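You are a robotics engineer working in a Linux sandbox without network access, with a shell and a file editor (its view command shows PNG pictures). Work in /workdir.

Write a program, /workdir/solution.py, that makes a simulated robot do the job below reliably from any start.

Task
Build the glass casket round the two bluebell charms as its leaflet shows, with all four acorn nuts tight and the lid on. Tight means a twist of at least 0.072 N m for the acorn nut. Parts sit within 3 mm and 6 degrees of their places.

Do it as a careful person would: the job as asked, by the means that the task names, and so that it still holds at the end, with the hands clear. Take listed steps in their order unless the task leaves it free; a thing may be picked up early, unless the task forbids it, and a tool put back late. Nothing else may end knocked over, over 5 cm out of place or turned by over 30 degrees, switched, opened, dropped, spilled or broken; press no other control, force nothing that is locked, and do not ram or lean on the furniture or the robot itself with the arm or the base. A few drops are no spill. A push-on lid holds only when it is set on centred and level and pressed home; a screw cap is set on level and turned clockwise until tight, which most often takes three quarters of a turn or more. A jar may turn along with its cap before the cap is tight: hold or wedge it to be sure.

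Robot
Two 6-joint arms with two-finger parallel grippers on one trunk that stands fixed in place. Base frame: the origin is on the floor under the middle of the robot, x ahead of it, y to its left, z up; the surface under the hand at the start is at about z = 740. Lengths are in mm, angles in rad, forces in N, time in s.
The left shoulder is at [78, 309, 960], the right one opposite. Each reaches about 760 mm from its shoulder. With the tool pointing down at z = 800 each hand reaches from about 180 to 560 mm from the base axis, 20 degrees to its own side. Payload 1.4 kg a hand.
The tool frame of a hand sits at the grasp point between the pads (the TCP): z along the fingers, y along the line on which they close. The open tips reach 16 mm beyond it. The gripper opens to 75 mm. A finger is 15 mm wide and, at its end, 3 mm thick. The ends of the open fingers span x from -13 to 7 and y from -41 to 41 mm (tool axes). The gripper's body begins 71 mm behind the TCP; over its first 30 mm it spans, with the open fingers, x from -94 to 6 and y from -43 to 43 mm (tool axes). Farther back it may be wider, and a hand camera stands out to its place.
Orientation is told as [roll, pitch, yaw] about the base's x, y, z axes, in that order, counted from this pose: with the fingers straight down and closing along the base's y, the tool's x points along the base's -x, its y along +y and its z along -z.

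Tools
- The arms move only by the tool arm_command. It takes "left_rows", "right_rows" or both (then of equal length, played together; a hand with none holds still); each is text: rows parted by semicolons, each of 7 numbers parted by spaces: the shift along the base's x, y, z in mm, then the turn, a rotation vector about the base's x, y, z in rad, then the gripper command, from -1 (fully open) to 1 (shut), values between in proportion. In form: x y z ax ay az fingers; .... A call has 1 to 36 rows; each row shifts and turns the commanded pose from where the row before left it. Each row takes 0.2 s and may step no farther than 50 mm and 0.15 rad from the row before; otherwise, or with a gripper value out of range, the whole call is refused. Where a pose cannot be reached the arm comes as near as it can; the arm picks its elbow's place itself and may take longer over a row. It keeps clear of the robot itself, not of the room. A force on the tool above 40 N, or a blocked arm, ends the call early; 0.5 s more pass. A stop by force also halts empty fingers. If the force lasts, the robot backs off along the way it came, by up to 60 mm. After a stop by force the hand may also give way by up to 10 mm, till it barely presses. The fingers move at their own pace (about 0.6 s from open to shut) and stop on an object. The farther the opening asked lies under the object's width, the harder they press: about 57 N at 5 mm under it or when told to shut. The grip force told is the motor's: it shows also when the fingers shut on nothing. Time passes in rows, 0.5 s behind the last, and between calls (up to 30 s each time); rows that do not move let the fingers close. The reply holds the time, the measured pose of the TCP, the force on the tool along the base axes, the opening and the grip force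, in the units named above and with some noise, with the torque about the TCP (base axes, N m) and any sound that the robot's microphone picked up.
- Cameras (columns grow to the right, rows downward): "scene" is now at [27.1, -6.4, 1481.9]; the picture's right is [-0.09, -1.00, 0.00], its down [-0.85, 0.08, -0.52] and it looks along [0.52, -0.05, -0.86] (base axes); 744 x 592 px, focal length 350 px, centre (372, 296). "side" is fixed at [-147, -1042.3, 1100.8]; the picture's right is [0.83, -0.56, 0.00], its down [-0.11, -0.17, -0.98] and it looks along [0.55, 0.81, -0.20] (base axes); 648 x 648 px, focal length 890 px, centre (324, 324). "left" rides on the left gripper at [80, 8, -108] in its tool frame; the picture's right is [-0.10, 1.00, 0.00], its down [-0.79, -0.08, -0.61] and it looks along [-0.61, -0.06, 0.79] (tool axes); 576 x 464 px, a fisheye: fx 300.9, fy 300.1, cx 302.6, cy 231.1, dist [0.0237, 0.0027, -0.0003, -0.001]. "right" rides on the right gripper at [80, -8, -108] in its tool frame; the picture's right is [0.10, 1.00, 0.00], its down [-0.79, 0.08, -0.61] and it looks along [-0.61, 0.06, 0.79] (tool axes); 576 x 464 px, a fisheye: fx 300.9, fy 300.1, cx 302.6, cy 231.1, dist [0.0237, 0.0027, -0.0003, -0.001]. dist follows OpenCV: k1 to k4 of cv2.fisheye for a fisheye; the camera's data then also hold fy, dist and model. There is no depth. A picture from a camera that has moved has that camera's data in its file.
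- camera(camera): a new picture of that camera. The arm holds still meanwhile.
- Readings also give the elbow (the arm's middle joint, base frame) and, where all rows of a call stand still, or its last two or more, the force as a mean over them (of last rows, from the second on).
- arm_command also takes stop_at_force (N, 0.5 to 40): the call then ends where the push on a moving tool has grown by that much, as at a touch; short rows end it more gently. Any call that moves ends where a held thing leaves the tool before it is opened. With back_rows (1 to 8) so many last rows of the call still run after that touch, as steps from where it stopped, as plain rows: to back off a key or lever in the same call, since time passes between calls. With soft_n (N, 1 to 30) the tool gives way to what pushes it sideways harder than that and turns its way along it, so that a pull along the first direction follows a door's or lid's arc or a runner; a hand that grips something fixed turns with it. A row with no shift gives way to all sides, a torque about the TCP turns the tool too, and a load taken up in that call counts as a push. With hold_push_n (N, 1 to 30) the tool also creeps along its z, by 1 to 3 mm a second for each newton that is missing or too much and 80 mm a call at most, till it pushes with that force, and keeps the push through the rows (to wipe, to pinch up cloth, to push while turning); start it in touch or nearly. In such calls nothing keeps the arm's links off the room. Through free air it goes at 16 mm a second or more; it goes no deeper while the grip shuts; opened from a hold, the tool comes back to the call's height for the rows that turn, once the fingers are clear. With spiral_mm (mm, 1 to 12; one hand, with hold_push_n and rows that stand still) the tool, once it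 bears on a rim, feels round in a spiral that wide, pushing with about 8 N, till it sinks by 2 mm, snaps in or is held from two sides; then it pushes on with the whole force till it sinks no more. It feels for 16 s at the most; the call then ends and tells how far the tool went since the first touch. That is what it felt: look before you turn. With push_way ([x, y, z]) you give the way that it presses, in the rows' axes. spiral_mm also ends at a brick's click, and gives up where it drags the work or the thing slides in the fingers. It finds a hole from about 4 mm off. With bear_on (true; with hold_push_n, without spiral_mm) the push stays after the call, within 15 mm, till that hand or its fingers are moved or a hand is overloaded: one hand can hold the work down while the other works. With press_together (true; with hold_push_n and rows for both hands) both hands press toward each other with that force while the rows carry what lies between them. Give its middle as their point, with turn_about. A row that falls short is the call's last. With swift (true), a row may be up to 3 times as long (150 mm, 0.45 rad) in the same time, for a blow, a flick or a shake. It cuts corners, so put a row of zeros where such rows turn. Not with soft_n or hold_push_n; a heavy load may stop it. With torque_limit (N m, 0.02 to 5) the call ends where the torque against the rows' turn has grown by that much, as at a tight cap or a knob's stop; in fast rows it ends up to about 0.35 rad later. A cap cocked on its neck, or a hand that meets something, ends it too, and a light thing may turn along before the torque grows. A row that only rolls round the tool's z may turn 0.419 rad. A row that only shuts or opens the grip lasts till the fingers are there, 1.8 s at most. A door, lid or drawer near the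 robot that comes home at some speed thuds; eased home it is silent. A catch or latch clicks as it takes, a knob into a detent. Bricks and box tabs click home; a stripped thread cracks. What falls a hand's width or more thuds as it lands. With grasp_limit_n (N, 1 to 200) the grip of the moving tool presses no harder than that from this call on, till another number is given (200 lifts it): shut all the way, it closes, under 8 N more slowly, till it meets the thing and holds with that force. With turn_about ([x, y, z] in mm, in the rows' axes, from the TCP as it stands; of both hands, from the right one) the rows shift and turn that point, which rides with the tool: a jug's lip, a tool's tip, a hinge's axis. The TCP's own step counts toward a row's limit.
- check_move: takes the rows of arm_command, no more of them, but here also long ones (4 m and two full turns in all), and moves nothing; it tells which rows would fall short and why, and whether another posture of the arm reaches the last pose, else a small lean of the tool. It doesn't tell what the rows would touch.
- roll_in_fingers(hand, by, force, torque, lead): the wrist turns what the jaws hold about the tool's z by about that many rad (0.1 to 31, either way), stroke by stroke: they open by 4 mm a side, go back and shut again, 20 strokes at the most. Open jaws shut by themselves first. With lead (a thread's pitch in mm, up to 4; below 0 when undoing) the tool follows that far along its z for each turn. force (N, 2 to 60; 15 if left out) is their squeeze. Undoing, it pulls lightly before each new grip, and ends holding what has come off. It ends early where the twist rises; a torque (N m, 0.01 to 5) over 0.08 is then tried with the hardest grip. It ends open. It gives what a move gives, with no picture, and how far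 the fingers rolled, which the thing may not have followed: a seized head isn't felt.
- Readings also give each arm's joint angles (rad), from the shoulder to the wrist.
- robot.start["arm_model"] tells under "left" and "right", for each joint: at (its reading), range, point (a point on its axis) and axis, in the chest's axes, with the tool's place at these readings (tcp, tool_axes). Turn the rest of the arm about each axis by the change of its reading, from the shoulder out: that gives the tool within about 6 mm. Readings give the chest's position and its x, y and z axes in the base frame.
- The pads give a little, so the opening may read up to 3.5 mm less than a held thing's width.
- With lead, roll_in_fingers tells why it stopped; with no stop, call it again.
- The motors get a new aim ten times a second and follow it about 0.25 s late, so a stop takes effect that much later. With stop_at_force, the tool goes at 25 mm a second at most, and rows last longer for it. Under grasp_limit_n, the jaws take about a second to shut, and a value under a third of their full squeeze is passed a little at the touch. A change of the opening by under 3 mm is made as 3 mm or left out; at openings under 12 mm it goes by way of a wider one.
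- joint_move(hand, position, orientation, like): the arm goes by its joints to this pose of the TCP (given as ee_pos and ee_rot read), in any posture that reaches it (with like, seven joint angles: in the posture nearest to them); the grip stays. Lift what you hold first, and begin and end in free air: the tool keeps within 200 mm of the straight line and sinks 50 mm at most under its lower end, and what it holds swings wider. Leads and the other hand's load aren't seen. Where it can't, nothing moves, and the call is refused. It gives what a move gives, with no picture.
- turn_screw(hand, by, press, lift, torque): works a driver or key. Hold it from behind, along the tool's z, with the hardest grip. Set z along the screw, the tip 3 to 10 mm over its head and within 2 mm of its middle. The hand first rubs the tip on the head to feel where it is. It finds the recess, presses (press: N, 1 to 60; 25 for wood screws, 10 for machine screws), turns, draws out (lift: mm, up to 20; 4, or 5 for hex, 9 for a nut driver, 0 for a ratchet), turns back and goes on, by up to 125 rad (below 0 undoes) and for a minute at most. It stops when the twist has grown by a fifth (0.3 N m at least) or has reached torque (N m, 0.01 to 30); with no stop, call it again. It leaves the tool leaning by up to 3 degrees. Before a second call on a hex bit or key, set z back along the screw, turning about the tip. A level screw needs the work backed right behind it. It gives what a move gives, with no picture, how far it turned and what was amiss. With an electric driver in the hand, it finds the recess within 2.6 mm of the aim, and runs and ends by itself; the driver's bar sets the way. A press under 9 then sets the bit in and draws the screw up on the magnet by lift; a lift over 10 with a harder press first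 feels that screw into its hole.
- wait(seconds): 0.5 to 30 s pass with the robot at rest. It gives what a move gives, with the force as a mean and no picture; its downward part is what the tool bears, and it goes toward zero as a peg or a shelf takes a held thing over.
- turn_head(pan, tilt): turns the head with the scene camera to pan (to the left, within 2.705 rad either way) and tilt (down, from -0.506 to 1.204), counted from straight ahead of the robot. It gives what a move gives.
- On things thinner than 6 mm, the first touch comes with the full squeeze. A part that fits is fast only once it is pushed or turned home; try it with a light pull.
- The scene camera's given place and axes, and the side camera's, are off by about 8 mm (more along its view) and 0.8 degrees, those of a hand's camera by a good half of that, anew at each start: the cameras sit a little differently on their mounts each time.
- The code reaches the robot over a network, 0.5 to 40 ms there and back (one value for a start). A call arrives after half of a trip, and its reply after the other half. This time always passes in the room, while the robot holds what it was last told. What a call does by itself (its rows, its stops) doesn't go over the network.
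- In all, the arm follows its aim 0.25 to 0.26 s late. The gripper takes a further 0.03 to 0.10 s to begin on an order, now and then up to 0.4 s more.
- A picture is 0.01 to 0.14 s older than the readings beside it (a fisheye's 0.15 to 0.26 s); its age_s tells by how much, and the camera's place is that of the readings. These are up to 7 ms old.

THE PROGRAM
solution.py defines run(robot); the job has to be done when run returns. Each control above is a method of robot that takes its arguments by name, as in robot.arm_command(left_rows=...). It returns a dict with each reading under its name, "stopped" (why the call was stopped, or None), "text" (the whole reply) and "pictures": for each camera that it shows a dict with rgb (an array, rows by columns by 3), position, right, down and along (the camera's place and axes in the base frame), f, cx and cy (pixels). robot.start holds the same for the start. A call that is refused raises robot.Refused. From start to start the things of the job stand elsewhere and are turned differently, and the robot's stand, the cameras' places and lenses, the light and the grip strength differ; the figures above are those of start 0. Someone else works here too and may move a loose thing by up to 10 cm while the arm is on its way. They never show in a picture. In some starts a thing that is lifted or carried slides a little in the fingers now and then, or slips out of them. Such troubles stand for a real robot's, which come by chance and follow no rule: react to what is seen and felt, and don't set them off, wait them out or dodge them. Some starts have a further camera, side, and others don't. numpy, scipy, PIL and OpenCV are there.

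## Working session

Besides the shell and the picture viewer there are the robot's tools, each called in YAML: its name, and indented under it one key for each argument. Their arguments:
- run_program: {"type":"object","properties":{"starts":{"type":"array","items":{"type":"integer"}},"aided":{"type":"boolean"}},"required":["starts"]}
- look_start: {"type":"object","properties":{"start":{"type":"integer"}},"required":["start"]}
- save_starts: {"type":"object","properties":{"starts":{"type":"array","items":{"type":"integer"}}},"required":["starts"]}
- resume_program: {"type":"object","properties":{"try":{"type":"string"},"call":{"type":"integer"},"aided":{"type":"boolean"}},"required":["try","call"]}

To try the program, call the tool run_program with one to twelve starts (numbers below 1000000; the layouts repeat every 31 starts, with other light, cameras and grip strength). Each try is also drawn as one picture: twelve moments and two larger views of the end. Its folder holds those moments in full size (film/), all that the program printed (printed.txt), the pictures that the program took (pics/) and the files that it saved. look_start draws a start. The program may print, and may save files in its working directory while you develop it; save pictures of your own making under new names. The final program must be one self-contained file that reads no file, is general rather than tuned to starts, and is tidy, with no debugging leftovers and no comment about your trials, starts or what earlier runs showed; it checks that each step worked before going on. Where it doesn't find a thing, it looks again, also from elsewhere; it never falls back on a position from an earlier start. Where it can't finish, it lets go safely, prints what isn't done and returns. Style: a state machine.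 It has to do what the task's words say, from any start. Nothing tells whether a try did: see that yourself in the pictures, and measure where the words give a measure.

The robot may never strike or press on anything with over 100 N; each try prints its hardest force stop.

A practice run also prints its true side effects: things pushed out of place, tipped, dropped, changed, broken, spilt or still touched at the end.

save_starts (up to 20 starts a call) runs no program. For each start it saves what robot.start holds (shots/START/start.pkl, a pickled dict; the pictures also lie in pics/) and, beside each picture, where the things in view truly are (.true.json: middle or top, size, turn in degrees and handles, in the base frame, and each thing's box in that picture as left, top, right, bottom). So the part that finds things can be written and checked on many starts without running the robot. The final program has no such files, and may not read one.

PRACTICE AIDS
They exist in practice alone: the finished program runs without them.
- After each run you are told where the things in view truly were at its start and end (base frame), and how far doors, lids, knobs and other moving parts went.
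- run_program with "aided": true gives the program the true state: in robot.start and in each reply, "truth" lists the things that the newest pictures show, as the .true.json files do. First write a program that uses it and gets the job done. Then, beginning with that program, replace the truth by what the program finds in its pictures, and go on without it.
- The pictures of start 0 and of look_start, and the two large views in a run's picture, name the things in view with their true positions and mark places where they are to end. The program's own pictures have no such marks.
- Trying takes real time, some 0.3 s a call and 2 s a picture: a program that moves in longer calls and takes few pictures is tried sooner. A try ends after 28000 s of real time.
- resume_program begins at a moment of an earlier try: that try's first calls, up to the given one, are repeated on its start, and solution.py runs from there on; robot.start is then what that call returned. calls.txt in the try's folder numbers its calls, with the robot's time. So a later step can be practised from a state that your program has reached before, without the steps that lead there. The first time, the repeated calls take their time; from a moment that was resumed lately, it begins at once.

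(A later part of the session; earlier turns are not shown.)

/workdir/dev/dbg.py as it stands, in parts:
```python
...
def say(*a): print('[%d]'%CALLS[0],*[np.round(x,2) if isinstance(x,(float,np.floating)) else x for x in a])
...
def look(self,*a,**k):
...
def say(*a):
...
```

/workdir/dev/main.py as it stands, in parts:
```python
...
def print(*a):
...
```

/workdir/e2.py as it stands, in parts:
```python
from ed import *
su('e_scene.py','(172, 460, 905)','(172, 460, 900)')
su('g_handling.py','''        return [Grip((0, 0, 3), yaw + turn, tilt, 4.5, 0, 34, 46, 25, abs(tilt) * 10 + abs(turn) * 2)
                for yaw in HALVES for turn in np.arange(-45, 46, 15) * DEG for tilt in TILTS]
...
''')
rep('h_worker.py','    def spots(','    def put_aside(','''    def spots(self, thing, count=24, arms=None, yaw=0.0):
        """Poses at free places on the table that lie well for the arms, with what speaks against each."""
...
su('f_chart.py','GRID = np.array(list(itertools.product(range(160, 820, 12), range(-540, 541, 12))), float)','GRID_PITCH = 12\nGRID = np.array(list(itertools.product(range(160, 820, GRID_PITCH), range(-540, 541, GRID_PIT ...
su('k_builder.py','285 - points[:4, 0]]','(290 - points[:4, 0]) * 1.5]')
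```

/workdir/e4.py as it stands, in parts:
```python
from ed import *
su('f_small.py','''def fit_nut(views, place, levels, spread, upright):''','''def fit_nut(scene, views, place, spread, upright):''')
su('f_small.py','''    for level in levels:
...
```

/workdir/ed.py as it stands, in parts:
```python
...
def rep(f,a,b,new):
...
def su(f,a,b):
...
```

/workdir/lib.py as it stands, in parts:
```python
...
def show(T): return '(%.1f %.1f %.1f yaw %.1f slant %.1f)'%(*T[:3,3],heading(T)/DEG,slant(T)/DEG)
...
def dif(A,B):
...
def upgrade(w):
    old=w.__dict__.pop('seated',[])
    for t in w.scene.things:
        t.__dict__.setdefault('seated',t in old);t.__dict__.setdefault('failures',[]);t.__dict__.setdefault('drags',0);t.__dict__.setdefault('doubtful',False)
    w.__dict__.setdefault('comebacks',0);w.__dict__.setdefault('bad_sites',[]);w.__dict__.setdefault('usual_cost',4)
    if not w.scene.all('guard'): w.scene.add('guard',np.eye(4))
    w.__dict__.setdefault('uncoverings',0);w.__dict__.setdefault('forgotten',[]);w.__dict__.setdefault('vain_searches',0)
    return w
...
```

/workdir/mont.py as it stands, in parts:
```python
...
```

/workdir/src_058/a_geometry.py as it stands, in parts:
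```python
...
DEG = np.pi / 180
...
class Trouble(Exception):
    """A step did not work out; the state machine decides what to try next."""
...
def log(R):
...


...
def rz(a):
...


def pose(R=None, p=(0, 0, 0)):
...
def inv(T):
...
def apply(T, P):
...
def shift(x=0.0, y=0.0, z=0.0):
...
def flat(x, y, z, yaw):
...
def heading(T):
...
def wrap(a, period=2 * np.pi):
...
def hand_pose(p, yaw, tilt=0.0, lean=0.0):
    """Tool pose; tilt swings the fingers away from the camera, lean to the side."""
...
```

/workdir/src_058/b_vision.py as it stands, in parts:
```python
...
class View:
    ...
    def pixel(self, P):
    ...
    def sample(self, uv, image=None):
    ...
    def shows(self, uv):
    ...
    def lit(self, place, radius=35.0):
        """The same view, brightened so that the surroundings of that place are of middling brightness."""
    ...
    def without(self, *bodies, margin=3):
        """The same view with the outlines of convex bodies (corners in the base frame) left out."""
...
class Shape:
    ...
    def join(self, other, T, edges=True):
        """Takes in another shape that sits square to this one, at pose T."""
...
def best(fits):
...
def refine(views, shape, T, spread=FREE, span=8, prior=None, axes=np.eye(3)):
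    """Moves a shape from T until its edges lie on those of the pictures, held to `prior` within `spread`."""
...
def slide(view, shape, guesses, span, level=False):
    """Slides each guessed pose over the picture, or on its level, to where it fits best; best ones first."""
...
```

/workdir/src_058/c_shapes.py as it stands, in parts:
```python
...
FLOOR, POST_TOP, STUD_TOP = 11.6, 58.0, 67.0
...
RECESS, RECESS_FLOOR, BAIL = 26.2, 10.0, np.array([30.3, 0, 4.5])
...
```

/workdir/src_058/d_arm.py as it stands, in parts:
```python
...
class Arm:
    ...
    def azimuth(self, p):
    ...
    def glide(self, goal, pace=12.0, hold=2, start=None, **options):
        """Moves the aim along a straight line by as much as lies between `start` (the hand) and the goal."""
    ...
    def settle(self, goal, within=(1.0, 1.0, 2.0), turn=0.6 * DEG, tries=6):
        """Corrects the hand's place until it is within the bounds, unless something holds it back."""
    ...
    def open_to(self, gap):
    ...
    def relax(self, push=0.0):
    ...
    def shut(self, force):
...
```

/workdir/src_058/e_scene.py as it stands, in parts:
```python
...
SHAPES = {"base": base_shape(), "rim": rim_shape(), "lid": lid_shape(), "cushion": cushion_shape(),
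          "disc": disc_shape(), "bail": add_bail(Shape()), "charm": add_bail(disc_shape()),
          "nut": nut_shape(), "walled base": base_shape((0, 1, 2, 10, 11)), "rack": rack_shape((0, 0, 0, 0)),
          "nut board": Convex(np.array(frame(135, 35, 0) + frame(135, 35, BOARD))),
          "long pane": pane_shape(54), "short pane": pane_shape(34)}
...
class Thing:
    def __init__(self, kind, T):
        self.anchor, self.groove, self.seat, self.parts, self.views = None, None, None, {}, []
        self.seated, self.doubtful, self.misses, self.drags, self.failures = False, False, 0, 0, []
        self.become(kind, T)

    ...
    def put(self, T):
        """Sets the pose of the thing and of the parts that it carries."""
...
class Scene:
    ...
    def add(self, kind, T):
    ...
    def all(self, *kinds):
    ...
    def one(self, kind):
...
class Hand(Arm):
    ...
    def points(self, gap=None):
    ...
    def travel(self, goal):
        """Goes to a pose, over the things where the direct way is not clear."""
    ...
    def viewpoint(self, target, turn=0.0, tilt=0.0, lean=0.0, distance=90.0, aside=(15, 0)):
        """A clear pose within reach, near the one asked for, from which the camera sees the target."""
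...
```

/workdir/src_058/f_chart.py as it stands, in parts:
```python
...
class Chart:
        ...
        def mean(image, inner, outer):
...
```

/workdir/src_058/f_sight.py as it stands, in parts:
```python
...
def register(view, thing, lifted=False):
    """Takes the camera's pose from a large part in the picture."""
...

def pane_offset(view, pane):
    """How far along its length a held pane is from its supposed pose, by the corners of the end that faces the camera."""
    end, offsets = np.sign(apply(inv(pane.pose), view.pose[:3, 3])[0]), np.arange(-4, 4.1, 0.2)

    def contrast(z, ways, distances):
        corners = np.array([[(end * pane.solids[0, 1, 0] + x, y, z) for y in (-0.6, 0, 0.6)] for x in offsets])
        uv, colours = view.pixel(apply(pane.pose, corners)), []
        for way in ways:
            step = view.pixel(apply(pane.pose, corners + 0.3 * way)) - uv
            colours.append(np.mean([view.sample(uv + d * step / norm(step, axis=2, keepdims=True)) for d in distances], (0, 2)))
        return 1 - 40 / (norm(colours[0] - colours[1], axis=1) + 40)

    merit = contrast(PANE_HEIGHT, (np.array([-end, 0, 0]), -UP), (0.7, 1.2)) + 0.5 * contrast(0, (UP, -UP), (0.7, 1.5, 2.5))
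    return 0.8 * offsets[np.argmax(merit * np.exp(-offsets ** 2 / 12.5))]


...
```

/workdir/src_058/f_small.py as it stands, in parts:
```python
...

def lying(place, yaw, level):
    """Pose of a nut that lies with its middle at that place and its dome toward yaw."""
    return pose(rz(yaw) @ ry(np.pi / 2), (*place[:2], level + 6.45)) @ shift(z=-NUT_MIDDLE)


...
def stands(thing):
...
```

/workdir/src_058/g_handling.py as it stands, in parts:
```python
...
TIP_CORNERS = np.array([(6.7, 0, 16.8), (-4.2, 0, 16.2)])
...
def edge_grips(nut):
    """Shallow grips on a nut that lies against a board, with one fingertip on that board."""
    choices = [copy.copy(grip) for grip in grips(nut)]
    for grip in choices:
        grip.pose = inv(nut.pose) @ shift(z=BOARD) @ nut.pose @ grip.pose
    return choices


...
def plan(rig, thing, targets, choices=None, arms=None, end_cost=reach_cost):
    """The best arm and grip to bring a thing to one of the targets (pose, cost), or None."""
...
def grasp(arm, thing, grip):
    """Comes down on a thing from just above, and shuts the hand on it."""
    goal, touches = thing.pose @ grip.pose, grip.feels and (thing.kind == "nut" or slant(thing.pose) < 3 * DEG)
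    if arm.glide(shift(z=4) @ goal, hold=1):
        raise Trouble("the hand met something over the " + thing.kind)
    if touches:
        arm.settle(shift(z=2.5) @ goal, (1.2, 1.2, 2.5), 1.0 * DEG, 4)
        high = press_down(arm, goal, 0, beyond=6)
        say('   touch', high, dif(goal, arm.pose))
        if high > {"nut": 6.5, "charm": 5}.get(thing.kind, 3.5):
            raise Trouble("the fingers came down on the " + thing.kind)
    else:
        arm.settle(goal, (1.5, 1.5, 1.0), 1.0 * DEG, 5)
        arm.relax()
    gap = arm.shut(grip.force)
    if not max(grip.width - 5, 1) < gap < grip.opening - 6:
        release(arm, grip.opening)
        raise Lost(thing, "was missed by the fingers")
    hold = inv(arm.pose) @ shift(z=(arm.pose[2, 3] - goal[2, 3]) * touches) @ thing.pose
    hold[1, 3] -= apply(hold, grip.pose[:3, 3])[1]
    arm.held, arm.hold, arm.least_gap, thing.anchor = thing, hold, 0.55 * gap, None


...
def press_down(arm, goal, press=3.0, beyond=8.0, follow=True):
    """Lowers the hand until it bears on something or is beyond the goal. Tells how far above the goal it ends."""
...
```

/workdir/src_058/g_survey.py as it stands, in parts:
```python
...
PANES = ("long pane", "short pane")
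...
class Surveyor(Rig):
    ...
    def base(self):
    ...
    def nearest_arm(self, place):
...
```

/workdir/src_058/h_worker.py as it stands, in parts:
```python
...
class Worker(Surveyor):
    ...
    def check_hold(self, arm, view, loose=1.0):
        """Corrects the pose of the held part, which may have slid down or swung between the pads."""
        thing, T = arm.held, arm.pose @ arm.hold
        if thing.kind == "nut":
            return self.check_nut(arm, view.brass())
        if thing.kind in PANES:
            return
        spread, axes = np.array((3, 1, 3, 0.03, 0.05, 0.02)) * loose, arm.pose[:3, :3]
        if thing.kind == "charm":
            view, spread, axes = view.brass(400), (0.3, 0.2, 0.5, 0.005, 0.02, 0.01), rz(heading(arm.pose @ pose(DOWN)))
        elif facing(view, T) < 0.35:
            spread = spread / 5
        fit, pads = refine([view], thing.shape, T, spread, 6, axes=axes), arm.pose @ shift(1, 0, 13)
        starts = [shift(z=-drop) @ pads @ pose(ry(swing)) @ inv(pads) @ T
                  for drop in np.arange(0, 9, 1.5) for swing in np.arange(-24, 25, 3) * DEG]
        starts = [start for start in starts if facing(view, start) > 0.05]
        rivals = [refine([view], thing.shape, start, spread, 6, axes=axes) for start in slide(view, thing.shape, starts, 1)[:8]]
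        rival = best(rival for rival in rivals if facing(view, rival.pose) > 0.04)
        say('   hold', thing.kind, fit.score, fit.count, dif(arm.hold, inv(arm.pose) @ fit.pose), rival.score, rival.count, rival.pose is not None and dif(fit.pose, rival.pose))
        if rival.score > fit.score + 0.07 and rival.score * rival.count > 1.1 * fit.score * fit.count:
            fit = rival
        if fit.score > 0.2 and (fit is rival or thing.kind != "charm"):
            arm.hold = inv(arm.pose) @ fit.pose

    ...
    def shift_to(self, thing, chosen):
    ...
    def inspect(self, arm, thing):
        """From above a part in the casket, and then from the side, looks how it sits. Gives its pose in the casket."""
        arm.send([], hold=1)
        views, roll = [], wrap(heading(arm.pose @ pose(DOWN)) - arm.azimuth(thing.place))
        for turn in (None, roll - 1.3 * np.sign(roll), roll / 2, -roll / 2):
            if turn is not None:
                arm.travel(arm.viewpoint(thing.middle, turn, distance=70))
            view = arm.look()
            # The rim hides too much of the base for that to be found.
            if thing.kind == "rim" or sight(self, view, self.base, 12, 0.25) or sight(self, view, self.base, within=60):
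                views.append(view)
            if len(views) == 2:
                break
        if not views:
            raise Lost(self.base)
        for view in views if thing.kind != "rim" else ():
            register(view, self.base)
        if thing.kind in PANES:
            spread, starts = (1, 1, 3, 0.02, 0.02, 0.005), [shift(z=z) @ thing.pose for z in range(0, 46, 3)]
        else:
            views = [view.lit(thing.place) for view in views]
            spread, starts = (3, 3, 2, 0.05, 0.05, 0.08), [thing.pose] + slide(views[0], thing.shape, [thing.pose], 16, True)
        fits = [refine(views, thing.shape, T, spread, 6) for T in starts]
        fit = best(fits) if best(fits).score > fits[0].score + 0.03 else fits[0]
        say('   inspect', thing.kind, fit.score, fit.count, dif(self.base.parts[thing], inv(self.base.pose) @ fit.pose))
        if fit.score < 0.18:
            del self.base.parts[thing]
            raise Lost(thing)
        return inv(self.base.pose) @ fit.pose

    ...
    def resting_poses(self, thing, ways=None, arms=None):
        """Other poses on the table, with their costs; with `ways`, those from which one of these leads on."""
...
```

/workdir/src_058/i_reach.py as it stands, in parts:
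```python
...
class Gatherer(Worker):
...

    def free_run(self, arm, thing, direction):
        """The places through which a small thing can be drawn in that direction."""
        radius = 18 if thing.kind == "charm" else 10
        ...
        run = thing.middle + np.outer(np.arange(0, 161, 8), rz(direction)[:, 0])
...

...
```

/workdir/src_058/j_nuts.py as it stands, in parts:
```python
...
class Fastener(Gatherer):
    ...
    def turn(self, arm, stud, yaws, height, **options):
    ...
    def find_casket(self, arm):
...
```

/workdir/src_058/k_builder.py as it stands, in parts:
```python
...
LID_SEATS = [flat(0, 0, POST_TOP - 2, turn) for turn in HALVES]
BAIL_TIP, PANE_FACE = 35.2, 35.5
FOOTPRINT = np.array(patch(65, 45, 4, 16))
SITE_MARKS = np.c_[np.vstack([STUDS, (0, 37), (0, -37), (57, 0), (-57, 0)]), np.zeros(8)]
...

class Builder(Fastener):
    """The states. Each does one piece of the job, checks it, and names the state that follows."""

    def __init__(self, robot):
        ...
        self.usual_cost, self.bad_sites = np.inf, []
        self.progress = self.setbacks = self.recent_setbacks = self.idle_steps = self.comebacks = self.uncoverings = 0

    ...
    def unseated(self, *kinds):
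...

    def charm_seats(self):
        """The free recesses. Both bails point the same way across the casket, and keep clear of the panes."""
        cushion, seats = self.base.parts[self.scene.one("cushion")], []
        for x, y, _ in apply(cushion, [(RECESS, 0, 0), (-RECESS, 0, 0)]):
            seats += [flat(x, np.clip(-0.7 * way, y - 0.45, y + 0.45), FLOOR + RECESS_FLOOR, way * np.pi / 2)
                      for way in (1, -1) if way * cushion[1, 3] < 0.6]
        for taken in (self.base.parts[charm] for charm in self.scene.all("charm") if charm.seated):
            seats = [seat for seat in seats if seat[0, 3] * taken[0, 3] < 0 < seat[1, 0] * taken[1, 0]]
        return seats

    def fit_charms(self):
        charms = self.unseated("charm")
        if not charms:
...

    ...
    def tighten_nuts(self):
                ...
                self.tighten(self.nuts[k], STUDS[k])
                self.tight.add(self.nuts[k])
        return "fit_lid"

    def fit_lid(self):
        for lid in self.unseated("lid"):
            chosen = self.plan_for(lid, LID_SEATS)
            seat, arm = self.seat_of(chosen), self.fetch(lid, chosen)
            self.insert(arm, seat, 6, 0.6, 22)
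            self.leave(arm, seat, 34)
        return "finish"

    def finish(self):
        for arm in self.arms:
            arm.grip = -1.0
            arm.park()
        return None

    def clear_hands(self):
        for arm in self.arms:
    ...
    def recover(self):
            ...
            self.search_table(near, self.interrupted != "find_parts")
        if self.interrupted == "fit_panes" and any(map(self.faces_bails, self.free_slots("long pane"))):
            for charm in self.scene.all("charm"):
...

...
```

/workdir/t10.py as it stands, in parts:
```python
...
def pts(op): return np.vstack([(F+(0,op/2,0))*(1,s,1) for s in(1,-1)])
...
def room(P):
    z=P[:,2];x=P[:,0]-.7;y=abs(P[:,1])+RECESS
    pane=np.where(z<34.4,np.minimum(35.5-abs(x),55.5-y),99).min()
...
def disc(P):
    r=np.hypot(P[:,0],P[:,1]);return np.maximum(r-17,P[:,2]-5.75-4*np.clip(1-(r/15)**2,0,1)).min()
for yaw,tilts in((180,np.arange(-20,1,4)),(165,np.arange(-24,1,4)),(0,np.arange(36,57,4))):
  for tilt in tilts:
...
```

```bash
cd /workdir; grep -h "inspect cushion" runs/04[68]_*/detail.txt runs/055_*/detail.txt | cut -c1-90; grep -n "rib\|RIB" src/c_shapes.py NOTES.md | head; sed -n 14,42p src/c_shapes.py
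```

```text
[228]    inspect cushion 0.56 236 (0.03 0.47 0.31 | -0.14 0.42 0.22)
[212]    inspect cushion 0.47 236 (0.95 0.14 1.49 | -0.94 -1.00 -0.18)
[185]    inspect cushion 0.49 236 (-0.45 0.03 0.81 | 0.39 -0.57 0.02)
[216]    inspect cushion 0.47 236 (0.16 -0.02 0.17 | 0.06 -0.31 0.04)
[151]    inspect cushion 0.42 236 (-0.51 -0.28 0.80 | -0.14 0.57 0.28)
[161]    inspect cushion 0.5 236 (0.29 0.35 0.29 | 0.41 -0.41 0.18)
[187]    inspect cushion 0.44 236 (0.30 -0.13 -0.09 | 0.73 0.13 -0.11)
[164]    inspect cushion 0.49 236 (-0.34 0.60 1.16 | 0.55 -0.90 0.44)
[216]    inspect cushion 0.47 236 (-0.11 0.23 0.15 | -0.03 0.24 0.17)
[175]    inspect cushion 0.46 236 (-0.39 0.10 0.42 | -0.41 0.56 0.04)
[188]    inspect cushion 0.55 236 (-0.33 0.12 0.34 | -0.27 0.47 0.15)
[148]    inspect cushion 0.48 236 (0.41 0.52 1.17 | 0.86 -1.08 0.28)
[189]    inspect cushion 0.45 236 (-0.52 0.52 0.14 | 0.34 -0.27 0.02)
[206]    inspect cushion 0.54 236 (1.04 -0.01 0.15 | -0.10 0.18 -0.13)
[150]    inspect cushion 0.48 236 (0.04 -0.99 1.55 | -0.65 1.00 0.38)
[191]    inspect cushion 0.48 236 (0.39 0.47 0.83 | -0.18 -0.64 0.15)
[146]    inspect cushion 0.5 236 (0.31 0.03 0.34 | -0.40 -0.31 -0.18)
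[181]    inspect cushion 0.52 236 (-0.15 0.25 0.20 | 0.05 0.39 -0.09)
[188]    inspect cushion 0.53 236 (-0.71 -0.14 0.85 | 0.44 -0.54 0.04)
[161]    inspect cushion 0.56 236 (-0.17 0.07 0.42 | -0.31 0.59 0.07)
[176]    inspect cushion 0.47 236 (-0.07 -0.04 0.17 | -0.84 -0.32 0.24)
[211]    inspect cushion 0.42 236 (0.95 0.08 0.61 | 0.25 -0.50 0.06)
[196]    inspect cushion 0.48 236 (0.06 -0.01 0.19 | 0.16 -0.30 0.03)
[214]    inspect cushion 0.48 236 (0.74 -0.11 0.26 | 0.03 0.44 -0.36)
[182]    inspect cushion 0.44 236 (-0.06 0.04 0.98 | -0.38 0.66 0.33)
[170]    inspect cushion 0.43 236 (-0.10 0.55 0.98 | 0.52 -0.66 0.23)
[171]    inspect cushion 0.53 236 (-0.08 -0.85 0.76 | 0.60 -0.88 0.21)
[171]    inspect cushion 0.52 236 (-0.13 0.19 0.52 | -0.37 0.39 0.32)
[193]    inspect cushion 0.5 236 (0.51 -0.12 0.11 | -0.23 -0.26 -0.11)
[170]    inspect cushion 0.57 236 (-0.22 0.67 0.40 | -0.06 0.56 0.23)
[215]    inspect cushion 0.44 236 (0.46 0.44 0.82 | -0.29 0.65 0.21)
[214]    inspect cushion 0.44 236 (0.31 -1.15 0.88 | -1.04 -0.89 -0.34)
[178]    inspect cushion 0.5 236 (-0.08 -0.21 1.06 | -0.55 1.02 0.47)
[168]    inspect cushion 0.44 236 (-0.33 0.19 0.56 | -0.22 0.43 -0.28)
[144]    inspect cushion 0.45 236 (-0.02 -0.34 0.90 | -0.53 0.84 0.24)
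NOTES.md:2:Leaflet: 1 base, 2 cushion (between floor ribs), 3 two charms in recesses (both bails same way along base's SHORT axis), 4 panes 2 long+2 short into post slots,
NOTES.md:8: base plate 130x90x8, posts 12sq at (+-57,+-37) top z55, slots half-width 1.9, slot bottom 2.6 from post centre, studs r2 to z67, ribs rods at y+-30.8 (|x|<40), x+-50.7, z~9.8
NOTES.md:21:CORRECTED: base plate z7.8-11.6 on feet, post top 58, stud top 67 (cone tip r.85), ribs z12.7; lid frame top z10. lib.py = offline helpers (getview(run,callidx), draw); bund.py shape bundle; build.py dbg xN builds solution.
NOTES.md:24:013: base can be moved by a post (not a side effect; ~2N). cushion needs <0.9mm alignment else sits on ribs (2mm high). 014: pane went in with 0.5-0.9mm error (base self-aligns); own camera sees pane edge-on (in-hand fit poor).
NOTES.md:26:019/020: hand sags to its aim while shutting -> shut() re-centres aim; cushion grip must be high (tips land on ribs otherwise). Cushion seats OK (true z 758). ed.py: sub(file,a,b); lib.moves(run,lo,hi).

def base_shape(upright_edges=(0, 1, 2, 5, 6, 7, 10, 11)):
    shape = Shape()
    shape.box((-64.75, -44.8, 7.8), (64.75, 44.8, FLOOR))
    for z in (7.8, FLOOR):
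        shape.rectangle(64.75, 44.8, z, (20, 14))
    o, s, d = 6, 1.9, 2.6
    section = np.array([(o, o), (-o, o), (-o, s), (-d, s), (-d, -s), (-o, -s),
                        (-o, -o), (-s, -o), (-s, -d), (s, -d), (s, -o), (o, -o)])
    for sign, stud in zip(CORNERS, STUDS):
        outline = stud + section * sign
        shape.loop(outline, POST_TOP, (5, 2, 1, 1, 1, 2, 2, 1, 1, 1, 2, 5), 1.2)
        for i in upright_edges:
            shape.line([*outline[i], FLOOR], [*outline[i], POST_TOP], 9, 3)
        for a, b in (((-d, -d), (o, o)), ((-o, s), (o, o)), ((s, -o), (o, o)), ((-o, -o), (-s, -s))):
            shape.box([*(stud + sign * a), FLOOR], [*(stud + sign * b), POST_TOP])
        shape.rod([*stud, POST_TOP + 2], [*stud, STUD_TOP - 2], 2, 4)
        shape.box([*(stud - 1.3), POST_TOP], [*(stud + 1.3), STUD_TOP])
    for sign in (1, -1):
        shape.rod((-35, sign * 30.8, 12.7), (35, sign * 30.8, 12.7), 0.85, 14)
        shape.rod((sign * 50.7, -17, 12.7), (sign * 50.7, 17, 12.7), 0.85, 8)
    return shape


def rim_shape():
    shape = Shape()
    for z in (0.5, RIM_THICK):
        shape.rectangle(63.85, 43.9, z, (20, 14))
        shape.rectangle(51.1, 31.05, z, (16, 10))
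```

```bash
cd /workdir; cat > t11.py <<'EOF'
from lib import *
import lib
# per charm placement: bail direction in world, hand yaw relative, result
for r in sorted(os.path.basename(p) for p in glob.glob('runs/055_*')+glob.glob('runs/048_*')):
    D=[l.strip() for l in open(f'runs/{r}/detail.txt')];last=None
    for n,l in enumerate(D):
        if 'take charm' in l: last=l
        if 'inspect charm' in l and last:
            w=last.split('->');yaw=float(w[1].split('yaw')[1].split()[0]);z0=w[0].split('(')[1].split()[2]
            print(r[-3:],'toward' if abs(yaw)>90 else 'away  ',' '.join(last.split()[3:8]),z0,l.split('charm')[1],'FAIL' if 'not in its' in ' '.join(D[n+1:n+3]) else '');last=None
EOF
python3 t11.py | sort -k2,2 -s
```

```text
157 away   right tilt 0 cost 3.75 740.3  0.57 184 (-0.41 0.81 -0.40 | 0.11 0.37 0.94) FAIL
157 away   left tilt 0 cost 7.86 761.0  0.53 184 (0.28 -0.75 -0.88 | -0.48 0.89 -1.14) 
157 away   left tilt 0 cost 4.35 740.2  0.53 184 (-0.27 -1.20 -0.30 | -0.13 -0.40 -2.12) 
161 away   right tilt 5 cost 6.12 740.2  0.52 184 (0.42 -0.62 -0.40 | -0.28 -0.37 0.80) 
161 away   right tilt 0 cost 6.23 740.2  0.59 184 (1.25 -1.19 1.58 | -4.67 -4.70 0.60) FAIL
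161 away   left tilt 5 cost 9.32 763.3  0.52 184 (0.19 -0.17 -0.38 | -0.19 -0.23 0.38) 
164 away   right tilt 0 cost 3.92 740.1  0.52 184 (0.46 -0.55 -0.25 | -0.81 -1.02 1.00) 
164 away   right tilt 0 cost 4.85 748.1  0.58 184 (0.07 0.80 -0.11 | 0.24 0.25 0.42) 
165 away   right tilt 0 cost 5.0 740.1  0.55 184 (0.66 0.84 1.02 | 4.66 -0.01 -1.01) FAIL
165 away   left tilt 15 cost 8.81 763.4  0.54 184 (0.05 -0.19 -0.49 | 0.11 0.06 0.18) 
165 away   left tilt 0 cost 5.6 740.0  0.55 184 (0.45 1.21 1.23 | 5.22 -0.73 -0.11) FAIL
165 away   left tilt 15 cost 10.54 763.1  0.56 184 (0.56 -0.57 -0.66 | -0.20 -0.70 0.55) 
179 away   right tilt 5 cost 5.16 740.0  0.52 184 (-0.49 0.85 -0.06 | 0.21 0.54 0.82) 
179 away   left tilt 0 cost 5.48 740.1  0.54 184 (0.88 1.14 1.14 | 5.04 -0.99 -2.17) FAIL
179 away   right tilt 0 cost 10.19 763.1  0.61 184 (0.02 -0.41 -0.49 | -0.10 -0.42 0.32) 
206 away   left tilt 0 cost 5.1 740.1  0.49 184 (-1.13 0.92 0.19 | 0.05 0.84 -0.07) FAIL
206 away   right tilt 0 cost 9.31 762.1  0.53 184 (0.22 0.66 -0.49 | 0.50 0.59 -0.58) 
206 away   right tilt 0 cost 7.58 740.0  0.56 184 (0.58 0.48 -0.25 | 0.55 -0.30 -0.10) 
208 away   right tilt 0 cost 5.77 748.3  0.59 184 (-0.12 -0.73 -0.47 | -0.70 -0.31 -1.14) 
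208 away   right tilt 0 cost 7.42 740.0  0.59 184 (-0.49 -0.38 -0.54 | -0.70 -0.14 -0.09) 
212 away   right tilt 0 cost 4.49 740.1  0.55 184 (0.07 -0.40 -0.47 | 0.07 -0.52 -1.08) 
212 away   left tilt 0 cost 5.08 740.0  0.5 184 (-1.09 -0.52 -0.32 | -0.16 1.64 -1.57) 
155 toward left tilt 0 cost 6.01 740.1  0.53 184 (-0.87 0.13 -0.56 | 0.19 0.42 0.44) 
155 toward right tilt 15 cost 10.74 748.3  0.54 183 (-0.67 -0.93 -0.67 | -0.17 -0.37 0.06) 
159 toward right tilt 5 cost 4.52 740.3  0.58 184 (-0.44 0.88 -0.46 | -0.34 -0.17 -0.12) 
159 toward right tilt 20 cost 7.69 748.4  0.49 184 (0.28 0.38 -0.56 | 0.14 -1.17 -0.44) 
163 toward right tilt 0 cost 4.3 740.2  0.52 184 (-0.55 -0.52 -0.63 | 0.38 0.67 0.44) 
163 toward right tilt 0 cost 4.86 740.3  0.59 184 (0.49 -0.09 -0.64 | -0.02 -0.60 -1.73) 
166 toward left tilt 0 cost 4.34 740.3  0.57 184 (0.06 -0.61 -0.90 | -0.28 -0.16 -0.15) 
166 toward right tilt 0 cost 10.39 748.3  0.55 184 (0.10 -1.08 -0.47 | -0.37 0.18 -0.54) 
177 toward right tilt 0 cost 4.09 748.3  0.58 184 (0.25 -0.28 -0.64 | 0.21 0.31 0.32) 
177 toward right tilt 0 cost 5.08 740.0  0.58 184 (-0.14 -0.61 -0.73 | -0.28 0.44 0.18) 
185 toward right tilt 0 cost 3.85 740.1  0.55 184 (0.38 0.85 -0.88 | -0.08 0.58 0.37) 
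185 toward left tilt 0 cost 5.95 740.1  0.49 184 (-0.40 -0.73 -0.95 | 0.05 -0.17 0.02) 
188 toward right tilt 0 cost 3.99 740.2  0.53 184 (0.14 0.93 -0.46 | -0.26 0.27 -0.11) 
188 toward left tilt 0 cost 4.59 740.1  0.63 184 (1.16 -0.82 1.16 | -5.40 0.31 2.93) FAIL
188 toward left tilt 5 cost 8.95 762.8  0.56 184 (0.47 0.44 -0.72 | -0.06 -0.02 0.35) 
198 toward right tilt 0 cost 5.25 740.0  0.53 184 (-0.41 0.03 -1.01 | 0.30 -0.11 -0.00) 
198 toward left tilt 0 cost 6.58 740.0  0.48 184 (-1.18 -0.38 1.31 | 0.28 5.16 -1.22) FAIL
198 toward left tilt 5 cost 13.49 763.4  0.5 184 (-0.47 -0.78 -0.46 | -0.30 0.08 -0.19) 
199 toward right tilt 0 cost 5.27 740.1  0.58 184 (-0.42 -0.38 -0.27 | -0.75 0.36 -1.33) 
199 toward right tilt 15 cost 8.88 748.1  0.44 184 (-0.34 1.36 1.26 | 3.54 -0.10 -1.30) FAIL
199 toward left tilt 15 cost 11.18 763.0  0.56 184 (0.29 0.47 -0.16 | -0.22 -1.34 0.62) 
201 toward right tilt 0 cost 4.74 740.3  0.5 184 (0.30 1.02 0.73 | 4.06 0.94 -0.65) FAIL
201 toward left tilt 0 cost 9.59 762.6  0.55 184 (-0.84 -0.23 1.03 | -0.49 5.01 0.37) FAIL
201 toward right tilt 5 cost 9.77 763.0  0.62 184 (-0.55 -1.85 1.30 | -4.67 4.48 0.22) FAIL
201 toward right tilt 0 cost 7.56 763.1  0.56 184 (0.08 0.25 -1.00 | -0.46 0.72 -1.61) 
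201 toward right tilt 0 cost 6.44 740.2  0.56 184 (0.46 0.45 -1.13 | -0.33 -0.35 0.42) 
202 toward right tilt 0 cost 4.38 740.3  0.56 184 (0.01 -0.57 -0.69 | 0.24 -0.73 0.13) 
202 toward right tilt 0 cost 8.65 748.3  0.53 184 (-0.68 -0.33 -0.60 | 0.12 1.26 0.28) 
203 toward right tilt 0 cost 3.83 740.2  0.53 184 (-0.57 -1.02 -0.62 | -0.06 0.30 -1.55) 
203 toward right tilt 0 cost 4.11 740.2  0.58 184 (0.62 -0.33 -0.52 | 0.27 -0.58 -0.24) 
205 toward right tilt 0 cost 4.23 740.1  0.58 184 (0.17 -0.74 -0.49 | -0.75 -0.32 0.45) 
205 toward left tilt 0 cost 4.98 740.1  0.56 184 (-1.45 -0.41 0.77 | -0.12 5.48 -0.10) FAIL
205 toward left tilt 5 cost 11.66 762.9  0.59 184 (-0.64 -0.52 -0.04 | 0.67 1.07 0.28) 
211 toward right tilt 0 cost 5.32 740.2  0.54 184 (-1.34 -0.45 0.82 | 0.30 3.93 0.26) FAIL
211 toward right tilt 5 cost 11.31 762.5  0.5 184 (0.28 -0.11 -0.79 | -0.02 -1.04 1.02) 
211 toward left tilt 0 cost 7.28 740.1  0.59 184 (-0.14 -0.90 -0.68 | 0.12 0.43 0.07) FAIL
211 toward left tilt 0 cost 16.45 761.0  0.55 184 (0.03 -0.01 -0.54 | 0.70 0.32 1.62) 
213 toward right tilt 0 cost 5.85 740.2  0.57 184 (0.97 -0.98 -0.59 | -0.30 0.18 0.38) 
213 toward left tilt 0 cost 6.67 740.1  0.55 184 (-0.51 -0.15 -0.28 | 0.59 1.37 0.72) 
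```

```bash
cd /workdir; python3 - <<'EOF'
src=open('t10.py').read().split('for yaw,tilts')[0].replace('y=abs(P[:,1])+RECESS','y=P[:,1]+RECESS')
exec(src)
R=[]
for yaw in np.arange(165,196,5):
  for tilt in(-10,-8,-6,-4,-2):
    for lean in(-9,-6,-3,0,3,6,9):
      for front in(31.5,32.5,33.5):
        T=hand_pose((0,0,0),yaw*DEG,tilt*DEG,lean*DEG);tip=apply(T,TIP_CORNERS)
        T[:3,3]=(front-tip[:,0].max(),-tip[0,1],-tip[:,2].min())
        P=apply(T,pts(22));dz=-P[:,2].min();P[:,2]+=dz;Q=apply(T,pts(8));Q[:,2]+=dz
        a,b=room(P)
        R.append((min(a,b,disc(P)+2.5,disc(Q)+3),yaw,tilt,lean,front,a,b,disc(P),disc(Q),dz))
for r in sorted(R)[::-1][:14]: print(np.array(r,float))
print()
for r in sorted([r for r in R if r[3]==0])[::-1][:5]: print(np.array(r,float))
EOF
```

```text
[  3.23 180.    -6.    -9.    31.5    4.41   3.38   1.67   0.23   2.45]
[  2.78 180.    -8.    -6.    32.5    3.44   2.78   1.45   0.46   1.74]
[  2.77 180.    -6.    -6.    31.5    4.48   3.46   1.42  -0.23   1.74]
[  2.58 180.    -6.    -3.    31.5    4.56   2.9    1.16  -0.42   1.03]
[  2.56 185.    -8.    -3.    31.5    3.34   2.68   0.63  -0.44   1.03]
[  2.54 180.    -6.    -3.    32.5    3.56   2.54   1.62   0.19   1.03]
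[  2.46 180.    -6.    -6.    32.5    3.48   2.46   1.72   0.64   1.74]
[  2.44 180.    -8.    -6.    33.5    2.44   2.55   2.12   0.54   1.74]
[  2.42 180.    -4.    -3.    31.5    4.57   2.42   1.3   -0.29   1.03]
[  2.39 180.    -6.    -9.    32.5    3.41   2.39   1.8    0.73   2.45]
[  2.39 185.    -8.    -6.    31.5    3.24   2.39   1.19  -0.28   1.74]
[  2.37 180.    -4.    -6.    31.5    4.52   2.37   1.54  -0.07   1.74]
[  2.34 180.    -8.    -9.    33.5    2.34   2.44   2.38   0.91   2.45]
[  2.32 180.    -4.    -9.    31.5    4.47   2.32   1.77   0.39   2.46]

[  1.93 185.    -8.     0.    32.5    2.44   1.93   0.36  -0.5    0.31]
[  1.82 185.    -6.     0.    31.5    3.43   1.82   0.06  -1.11   0.31]
[  1.77 185.    -8.     0.    31.5    3.44   1.84  -0.07  -1.23   0.31]
[  1.22 180.    -2.     0.    31.5    4.61   1.22   1.21  -0.22   0.08]
[  0.96 185.   -10.     0.    33.5    1.45   0.96   0.54  -0.42   0.31]
```

```bash
cd /workdir; cat > e1.py <<'EOF'
from ed import *
su('f_small.py','''def lying(place, yaw, level):''','''def neck_merits(view, poses):
    """How well the picture shows the dark neck of a bail against the red cushion, for a charm at each of the poses."""
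    spots = np.array([[(r, y, BAIL[2]) for r in np.linspace(20, 25, 5)] for y in (-4.6, -3.6, -0.8, 0, 0.8, 3.6, 4.6)])
    uv = view.pixel(np.array([apply(T, spots) for T in poses]))
    red = np.log(view.sample(uv)[..., 0] + 8)
    darker = np.minimum(red[:, :2].mean(1), red[:, 5:].mean(1)) - red[:, 2:5].mean(1)
    return (np.clip(darker, -0.3, 1) * view.shows(uv).all(1)).mean(1)


def fit_on_cushion(views, charm, base):
    """A charm in the casket: first its disc, then its bail, whichever way that points. It scores 0 if the bail is not seen."""
    bodies = base.bodies(1) + [body for part in base.parts if part.kind in ("rim", "nut") for body in part.bodies()]
    views = [view.lit(charm.place).without(*bodies, margin=1) for view in views]
    starts = [charm.pose] + slide(views[0], SHAPES["disc"], [charm.pose], 16, True)
    disc = best(refine(views, SHAPES["disc"], T, (3, 3, 2, 0.05, 0.05, 0.001), 6) for T in starts)
    turns = [disc.pose @ pose(rz(a)) for a in np.arange(360) * DEG]
    merits = sum(neck_merits(view, turns) for view in views)
    fit = refine(views, SHAPES["charm"], turns[merits.argmax()], (0.5, 0.5, 0.5, 0.02, 0.02, 0.03), 2)
    say('   bail', disc.score, merits.max(), fit.score, show(inv(base.pose) @ fit.pose))
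    fit.score *= merits.max() > 0.17
    return fit


def lying(place, yaw, level):''')
su('h_worker.py','''            if len(views) == 2:
                break''','''            if len(views) == 2 + (thing.kind == "charm"):
                break''')
rep('h_worker.py','''        if thing.kind in PANES:
            spread, starts = (1, 1, 3''','''        say('   inspect',''','''        fit = fit_on_cushion(views, thing, self.base) if thing.kind == "charm" else fit_in_casket(views, thing)
''')
su('f_sight.py','''def pane_offset(''','''def fit_in_casket(views, part):
    """A large part at its seat or, where it fits clearly better there, a little off it."""
    if part.kind in PANES:
        spread, starts = (1, 1, 3, 0.02, 0.02, 0.005), [shift(z=z) @ part.pose for z in range(0, 46, 3)]
    else:
        views = [view.lit(part.place) for view in views]
        spread, starts = (3, 3, 2, 0.05, 0.05, 0.08), [part.pose] + slide(views[0], part.shape, [part.pose], 16, True)
    fits = [refine(views, part.shape, T, spread, 6) for T in starts]
    return best(fits) if best(fits).score > fits[0].score + 0.03 else fits[0]


def pane_offset(''')
su('e_scene.py','''        self.seated, self.doubtful, self.misses, self.drags, self.failures = False, False, 0, 0, []
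''','''        self.seated = self.doubtful = self.hemmed_in = False
        self.misses, self.drags, self.failures = 0, 0, []
''')
su('g_handling.py','''            raise Trouble("the fingers came down on the " + thing.kind)''','''            thing.hemmed_in = True
            raise Trouble("the fingers came down on or beside the " + thing.kind)''')
su('g_handling.py','''    """Shallow grips on a nut that lies against a board, with one fingertip on that board."""''','''    """Shallow grips on a nut that lies against a board or between two, with the fingertips on the boards."""''')
su('i_reach.py','''    def free_run(''','''    def lift_out(self, nut):
        """Lays a nut elsewhere with a shallow grip, where the fingers cannot get down beside it."""
        nut.hemmed_in = False
        self.shift_to(nut, plan(self, nut, self.resting_poses(nut), edge_grips(nut)))

    def free_run(''')
su('k_builder.py','''        if self.interrupted == "fit_panes" and any(''','''        for nut in self.unseated("nut"):
            if nut.hemmed_in and not stands(nut):
                self.lift_out(nut)
        if self.interrupted == "fit_panes" and any(''')
rep('k_builder.py','''    def charm_seats(self):''','''    def fit_charms(self):''','''    def charm_seats(self):
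        """The free recesses. Both bails point across the casket toward the robot, and keep clear of the panes."""
        charms, cushion = self.scene.all("charm"), self.base.parts[self.scene.one("cushion")]
        taken = [self.base.parts[charm] for charm in charms if charm.seated]
        way = np.sign(taken[0][1, 0] if taken else -self.base.pose[0, 1])
        return [flat(x, np.clip(-0.7 * way, y - 0.45, y + 0.45), FLOOR + RECESS_FLOOR, way * np.pi / 2)
                for x, y, _ in apply(cushion, [(RECESS, 0, 0), (-RECESS, 0, 0)]) if all(x * seat[0, 3] < 0 for seat in taken)]

''')
su('k_builder.py','''                self.tight.add(self.nuts[k])
        return "fit_lid"
''','''                self.tight.add(self.nuts[k])
        return "square_charms"

    def square_charms(self):
        """The work on the nuts can jolt a charm askew. It is turned back before the lid goes on."""
        leads = {}
        while self.squarings < 8 and self.unseated("lid"):
            self.squarings += 1
            arm = self.nearest_arm(self.base.place)
            self.look_in(arm)
            charm = max(self.scene.all("charm"), key=lambda charm: abs(self.askew(charm)))
            say('   askew', [round(self.askew(charm) / DEG, 1) for charm in self.scene.all("charm")])
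            if abs(self.askew(charm)) < SQUARE:
                break
            leads[charm] = np.clip(leads[charm] - 0.7 * self.askew(charm), -0.08, 0.08) if charm in leads else 0.0
            self.pinch_bail(arm, charm, leads[charm])
        return "fit_lid"
''')
su('k_builder.py','self.comebacks = self.uncoverings = 0','self.comebacks = self.uncoverings = self.squarings = 0')
su('k_builder.py','class Builder(Fastener):','class Builder(Squarer):')
su('k_builder.py','BAIL_TIP, PANE_FACE = 35.2, 35.5\n','BAIL_TIP, PANE_FACE, SQUARE = 35.2, 35.5, 3.2 * DEG\n')
open('/workdir/src/j_square.py','w').write('''

# ---------------------------------------------------------------- charms that have turned in their recesses

PINCH_OPENING, PINCH_REACH, PINCH_FORCE = 21, 31.3, 5


def bail_pinch(seat, turn):
    """The hand's pose in the casket with its fingers to both sides of a bail at that turn. They lean clear of the rim."""
    end, way = np.sign(seat[0, 3]), np.sign(seat[1, 0])
    T = hand_pose((0, 0, 0), -way * np.pi / 2, -6 * DEG, 4 * DEG * end * way)
    return shift(*(seat[0, 3] - way * PINCH_REACH * turn, way * PINCH_REACH, FLOOR + 13.7) - T[:3, :3] @ TIP_CORNERS[0]) @ T


class Squarer(Fastener):
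    """Reaches in through the rim and turns a charm by shutting the fingers on its bail."""

    def askew(self, charm):
        return wrap(heading(self.base.parts[charm]) - np.pi / 2, np.pi)

    def look_in(self, arm):
        """Looks through the rim how the charms lie, from the side that their bails point away from."""
        charms, views, arm.grip = self.scene.all("charm"), [], -1.0
        necks = np.mean([apply(charm.pose, (20, 0, BAIL[2])) for charm in charms], axis=0)
        toward = wrap(heading(charms[0].pose) - arm.azimuth(necks))
        for aside in (1.3, 1.0, 0.7):
            arm.travel(arm.viewpoint(necks, toward - aside * np.sign(toward), distance=70))
            self.find_casket(arm)
            views.append(arm.look())
            register(views[-1], self.base)
        for view in views[:-1]:
            register(view, self.base)
        for charm in charms:
            fit = fit_on_cushion(views, charm, self.base)
            if fit.score < 0.18:
                raise Trouble("a charm is not seen through the rim")
            self.base.parts[charm] = inv(self.base.pose) @ fit.pose
        self.base.put(self.base.pose)

    def pinch_bail(self, arm, charm, lead):
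        """Turns a charm to `lead`, or toward it by as much as the opening of the fingers allows."""
        now = self.askew(charm)
        pinch = bail_pinch(self.base.parts[charm], np.clip(lead, now - 7 * DEG, now + 7 * DEG))
        arm.grip = 1 - PINCH_OPENING / 37.5
        arm.travel(self.base.pose @ pinch @ shift(z=-62))
        for _ in range(2):
            self.find_casket(arm)
            arm.settle(self.base.pose @ pinch @ shift(z=-44), (0.6, 0.6, 2.5), 0.7 * DEG)
        goal, self.base.anchor = self.base.pose @ pinch, None
        for height in (30, 16, 5):
            arm.glide(goal @ shift(z=-height), pace=6, hold=1)
            arm.settle(goal @ shift(z=-height), (1, 0.6, 2.5), 0.7 * DEG, 3)
        high = press_down(arm, goal, 0, beyond=1)
        say('   pinch', high, dif(goal, arm.pose), arm.push)
        if high < 3:
            arm.relax(-1)
            arm.shut(PINCH_FORCE)
            say('   pinched', dif(goal, arm.pose), arm.gap)
            arm.open_to(PINCH_OPENING)
        for height in (12, 30, 65):
            arm.glide(goal @ shift(z=-height), pace=6, hold=0)
''')
EOF
python3 e1.py; sed -i "s/w.__dict__.setdefault('uncoverings',0);/w.__dict__.setdefault('squarings',0);[t.__dict__.setdefault('hemmed_in',False) for t in w.scene.things];w.__dict__.setdefault('uncoverings',0);/" dev/dbg.py lib.py; python3 final.py;python3 lint.py | grep -v ^unused; python3 lint2.py; grep -n "def wrap" -A4 src/a_geometry.py; grep -n "def apply" -A4 src/a_geometry.py;  grep -n "def shift" -A3 src/a_geometry.py; grep -n "def inspect" -A26 src/h_worker.py
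```

```text
3520 lines
undefined traceback in step
set()
_solve 987 {'anchor'}
longest 153
107:def wrap(a, period=2 * np.pi):
108-    return (a + period / 2) % period - period / 2
109-
110-
111-def unit(v):
74:def apply(T, P):
75-    return np.asarray(P, float) @ T[:3, :3].T + T[:3, 3]
76-
77-
78-def shift(x=0.0, y=0.0, z=0.0):
78:def shift(x=0.0, y=0.0, z=0.0):
79-    return pose(None, (x, y, z))
80-
81-
235:    def inspect(self, arm, thing):
236-        """From above a part in the casket, and then from the side, looks how it sits. Gives its pose in the casket."""
237-        arm.send([], hold=1)
238-        views, roll = [], wrap(heading(arm.pose @ pose(DOWN)) - arm.azimuth(thing.place))
239-        for turn in (None, roll - 1.3 * np.sign(roll), roll / 2, -roll / 2):
240-            if turn is not None:
241-                arm.travel(arm.viewpoint(thing.middle, turn, distance=70))
242-            view = arm.look()
243-            # The rim hides too much of the base for that to be found.
244-            if thing.kind == "rim" or sight(self, view, self.base, 12, 0.25) or sight(self, view, self.base, within=60):
245-                views.append(view)
246-            if len(views) == 2 + (thing.kind == "charm"):
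247-                break
248-        if not views:
249-            raise Lost(self.base)
250-        for view in views if thing.kind != "rim" else ():
251-            register(view, self.base)
252-        fit = fit_on_cushion(views, thing, self.base) if thing.kind == "charm" else fit_in_casket(views, thing)
253-        say('   inspect', thing.kind, fit.score, fit.count, dif(self.base.parts[thing], inv(self.base.pose) @ fit.pose))
254-        if fit.score < 0.18:
255-            del self.base.parts[thing]
256-            raise Lost(thing)
257-        return inv(self.base.pose) @ fit.pose
258-
259-    def let_go(self, arm):
260-        """Lowers what the hand holds until it bears on something, and opens the hand."""
261-        drop = next((z for z in range(0, 300, 2) if arm.room(shift(z=-z) @ arm.pose) < 0), 0)
```

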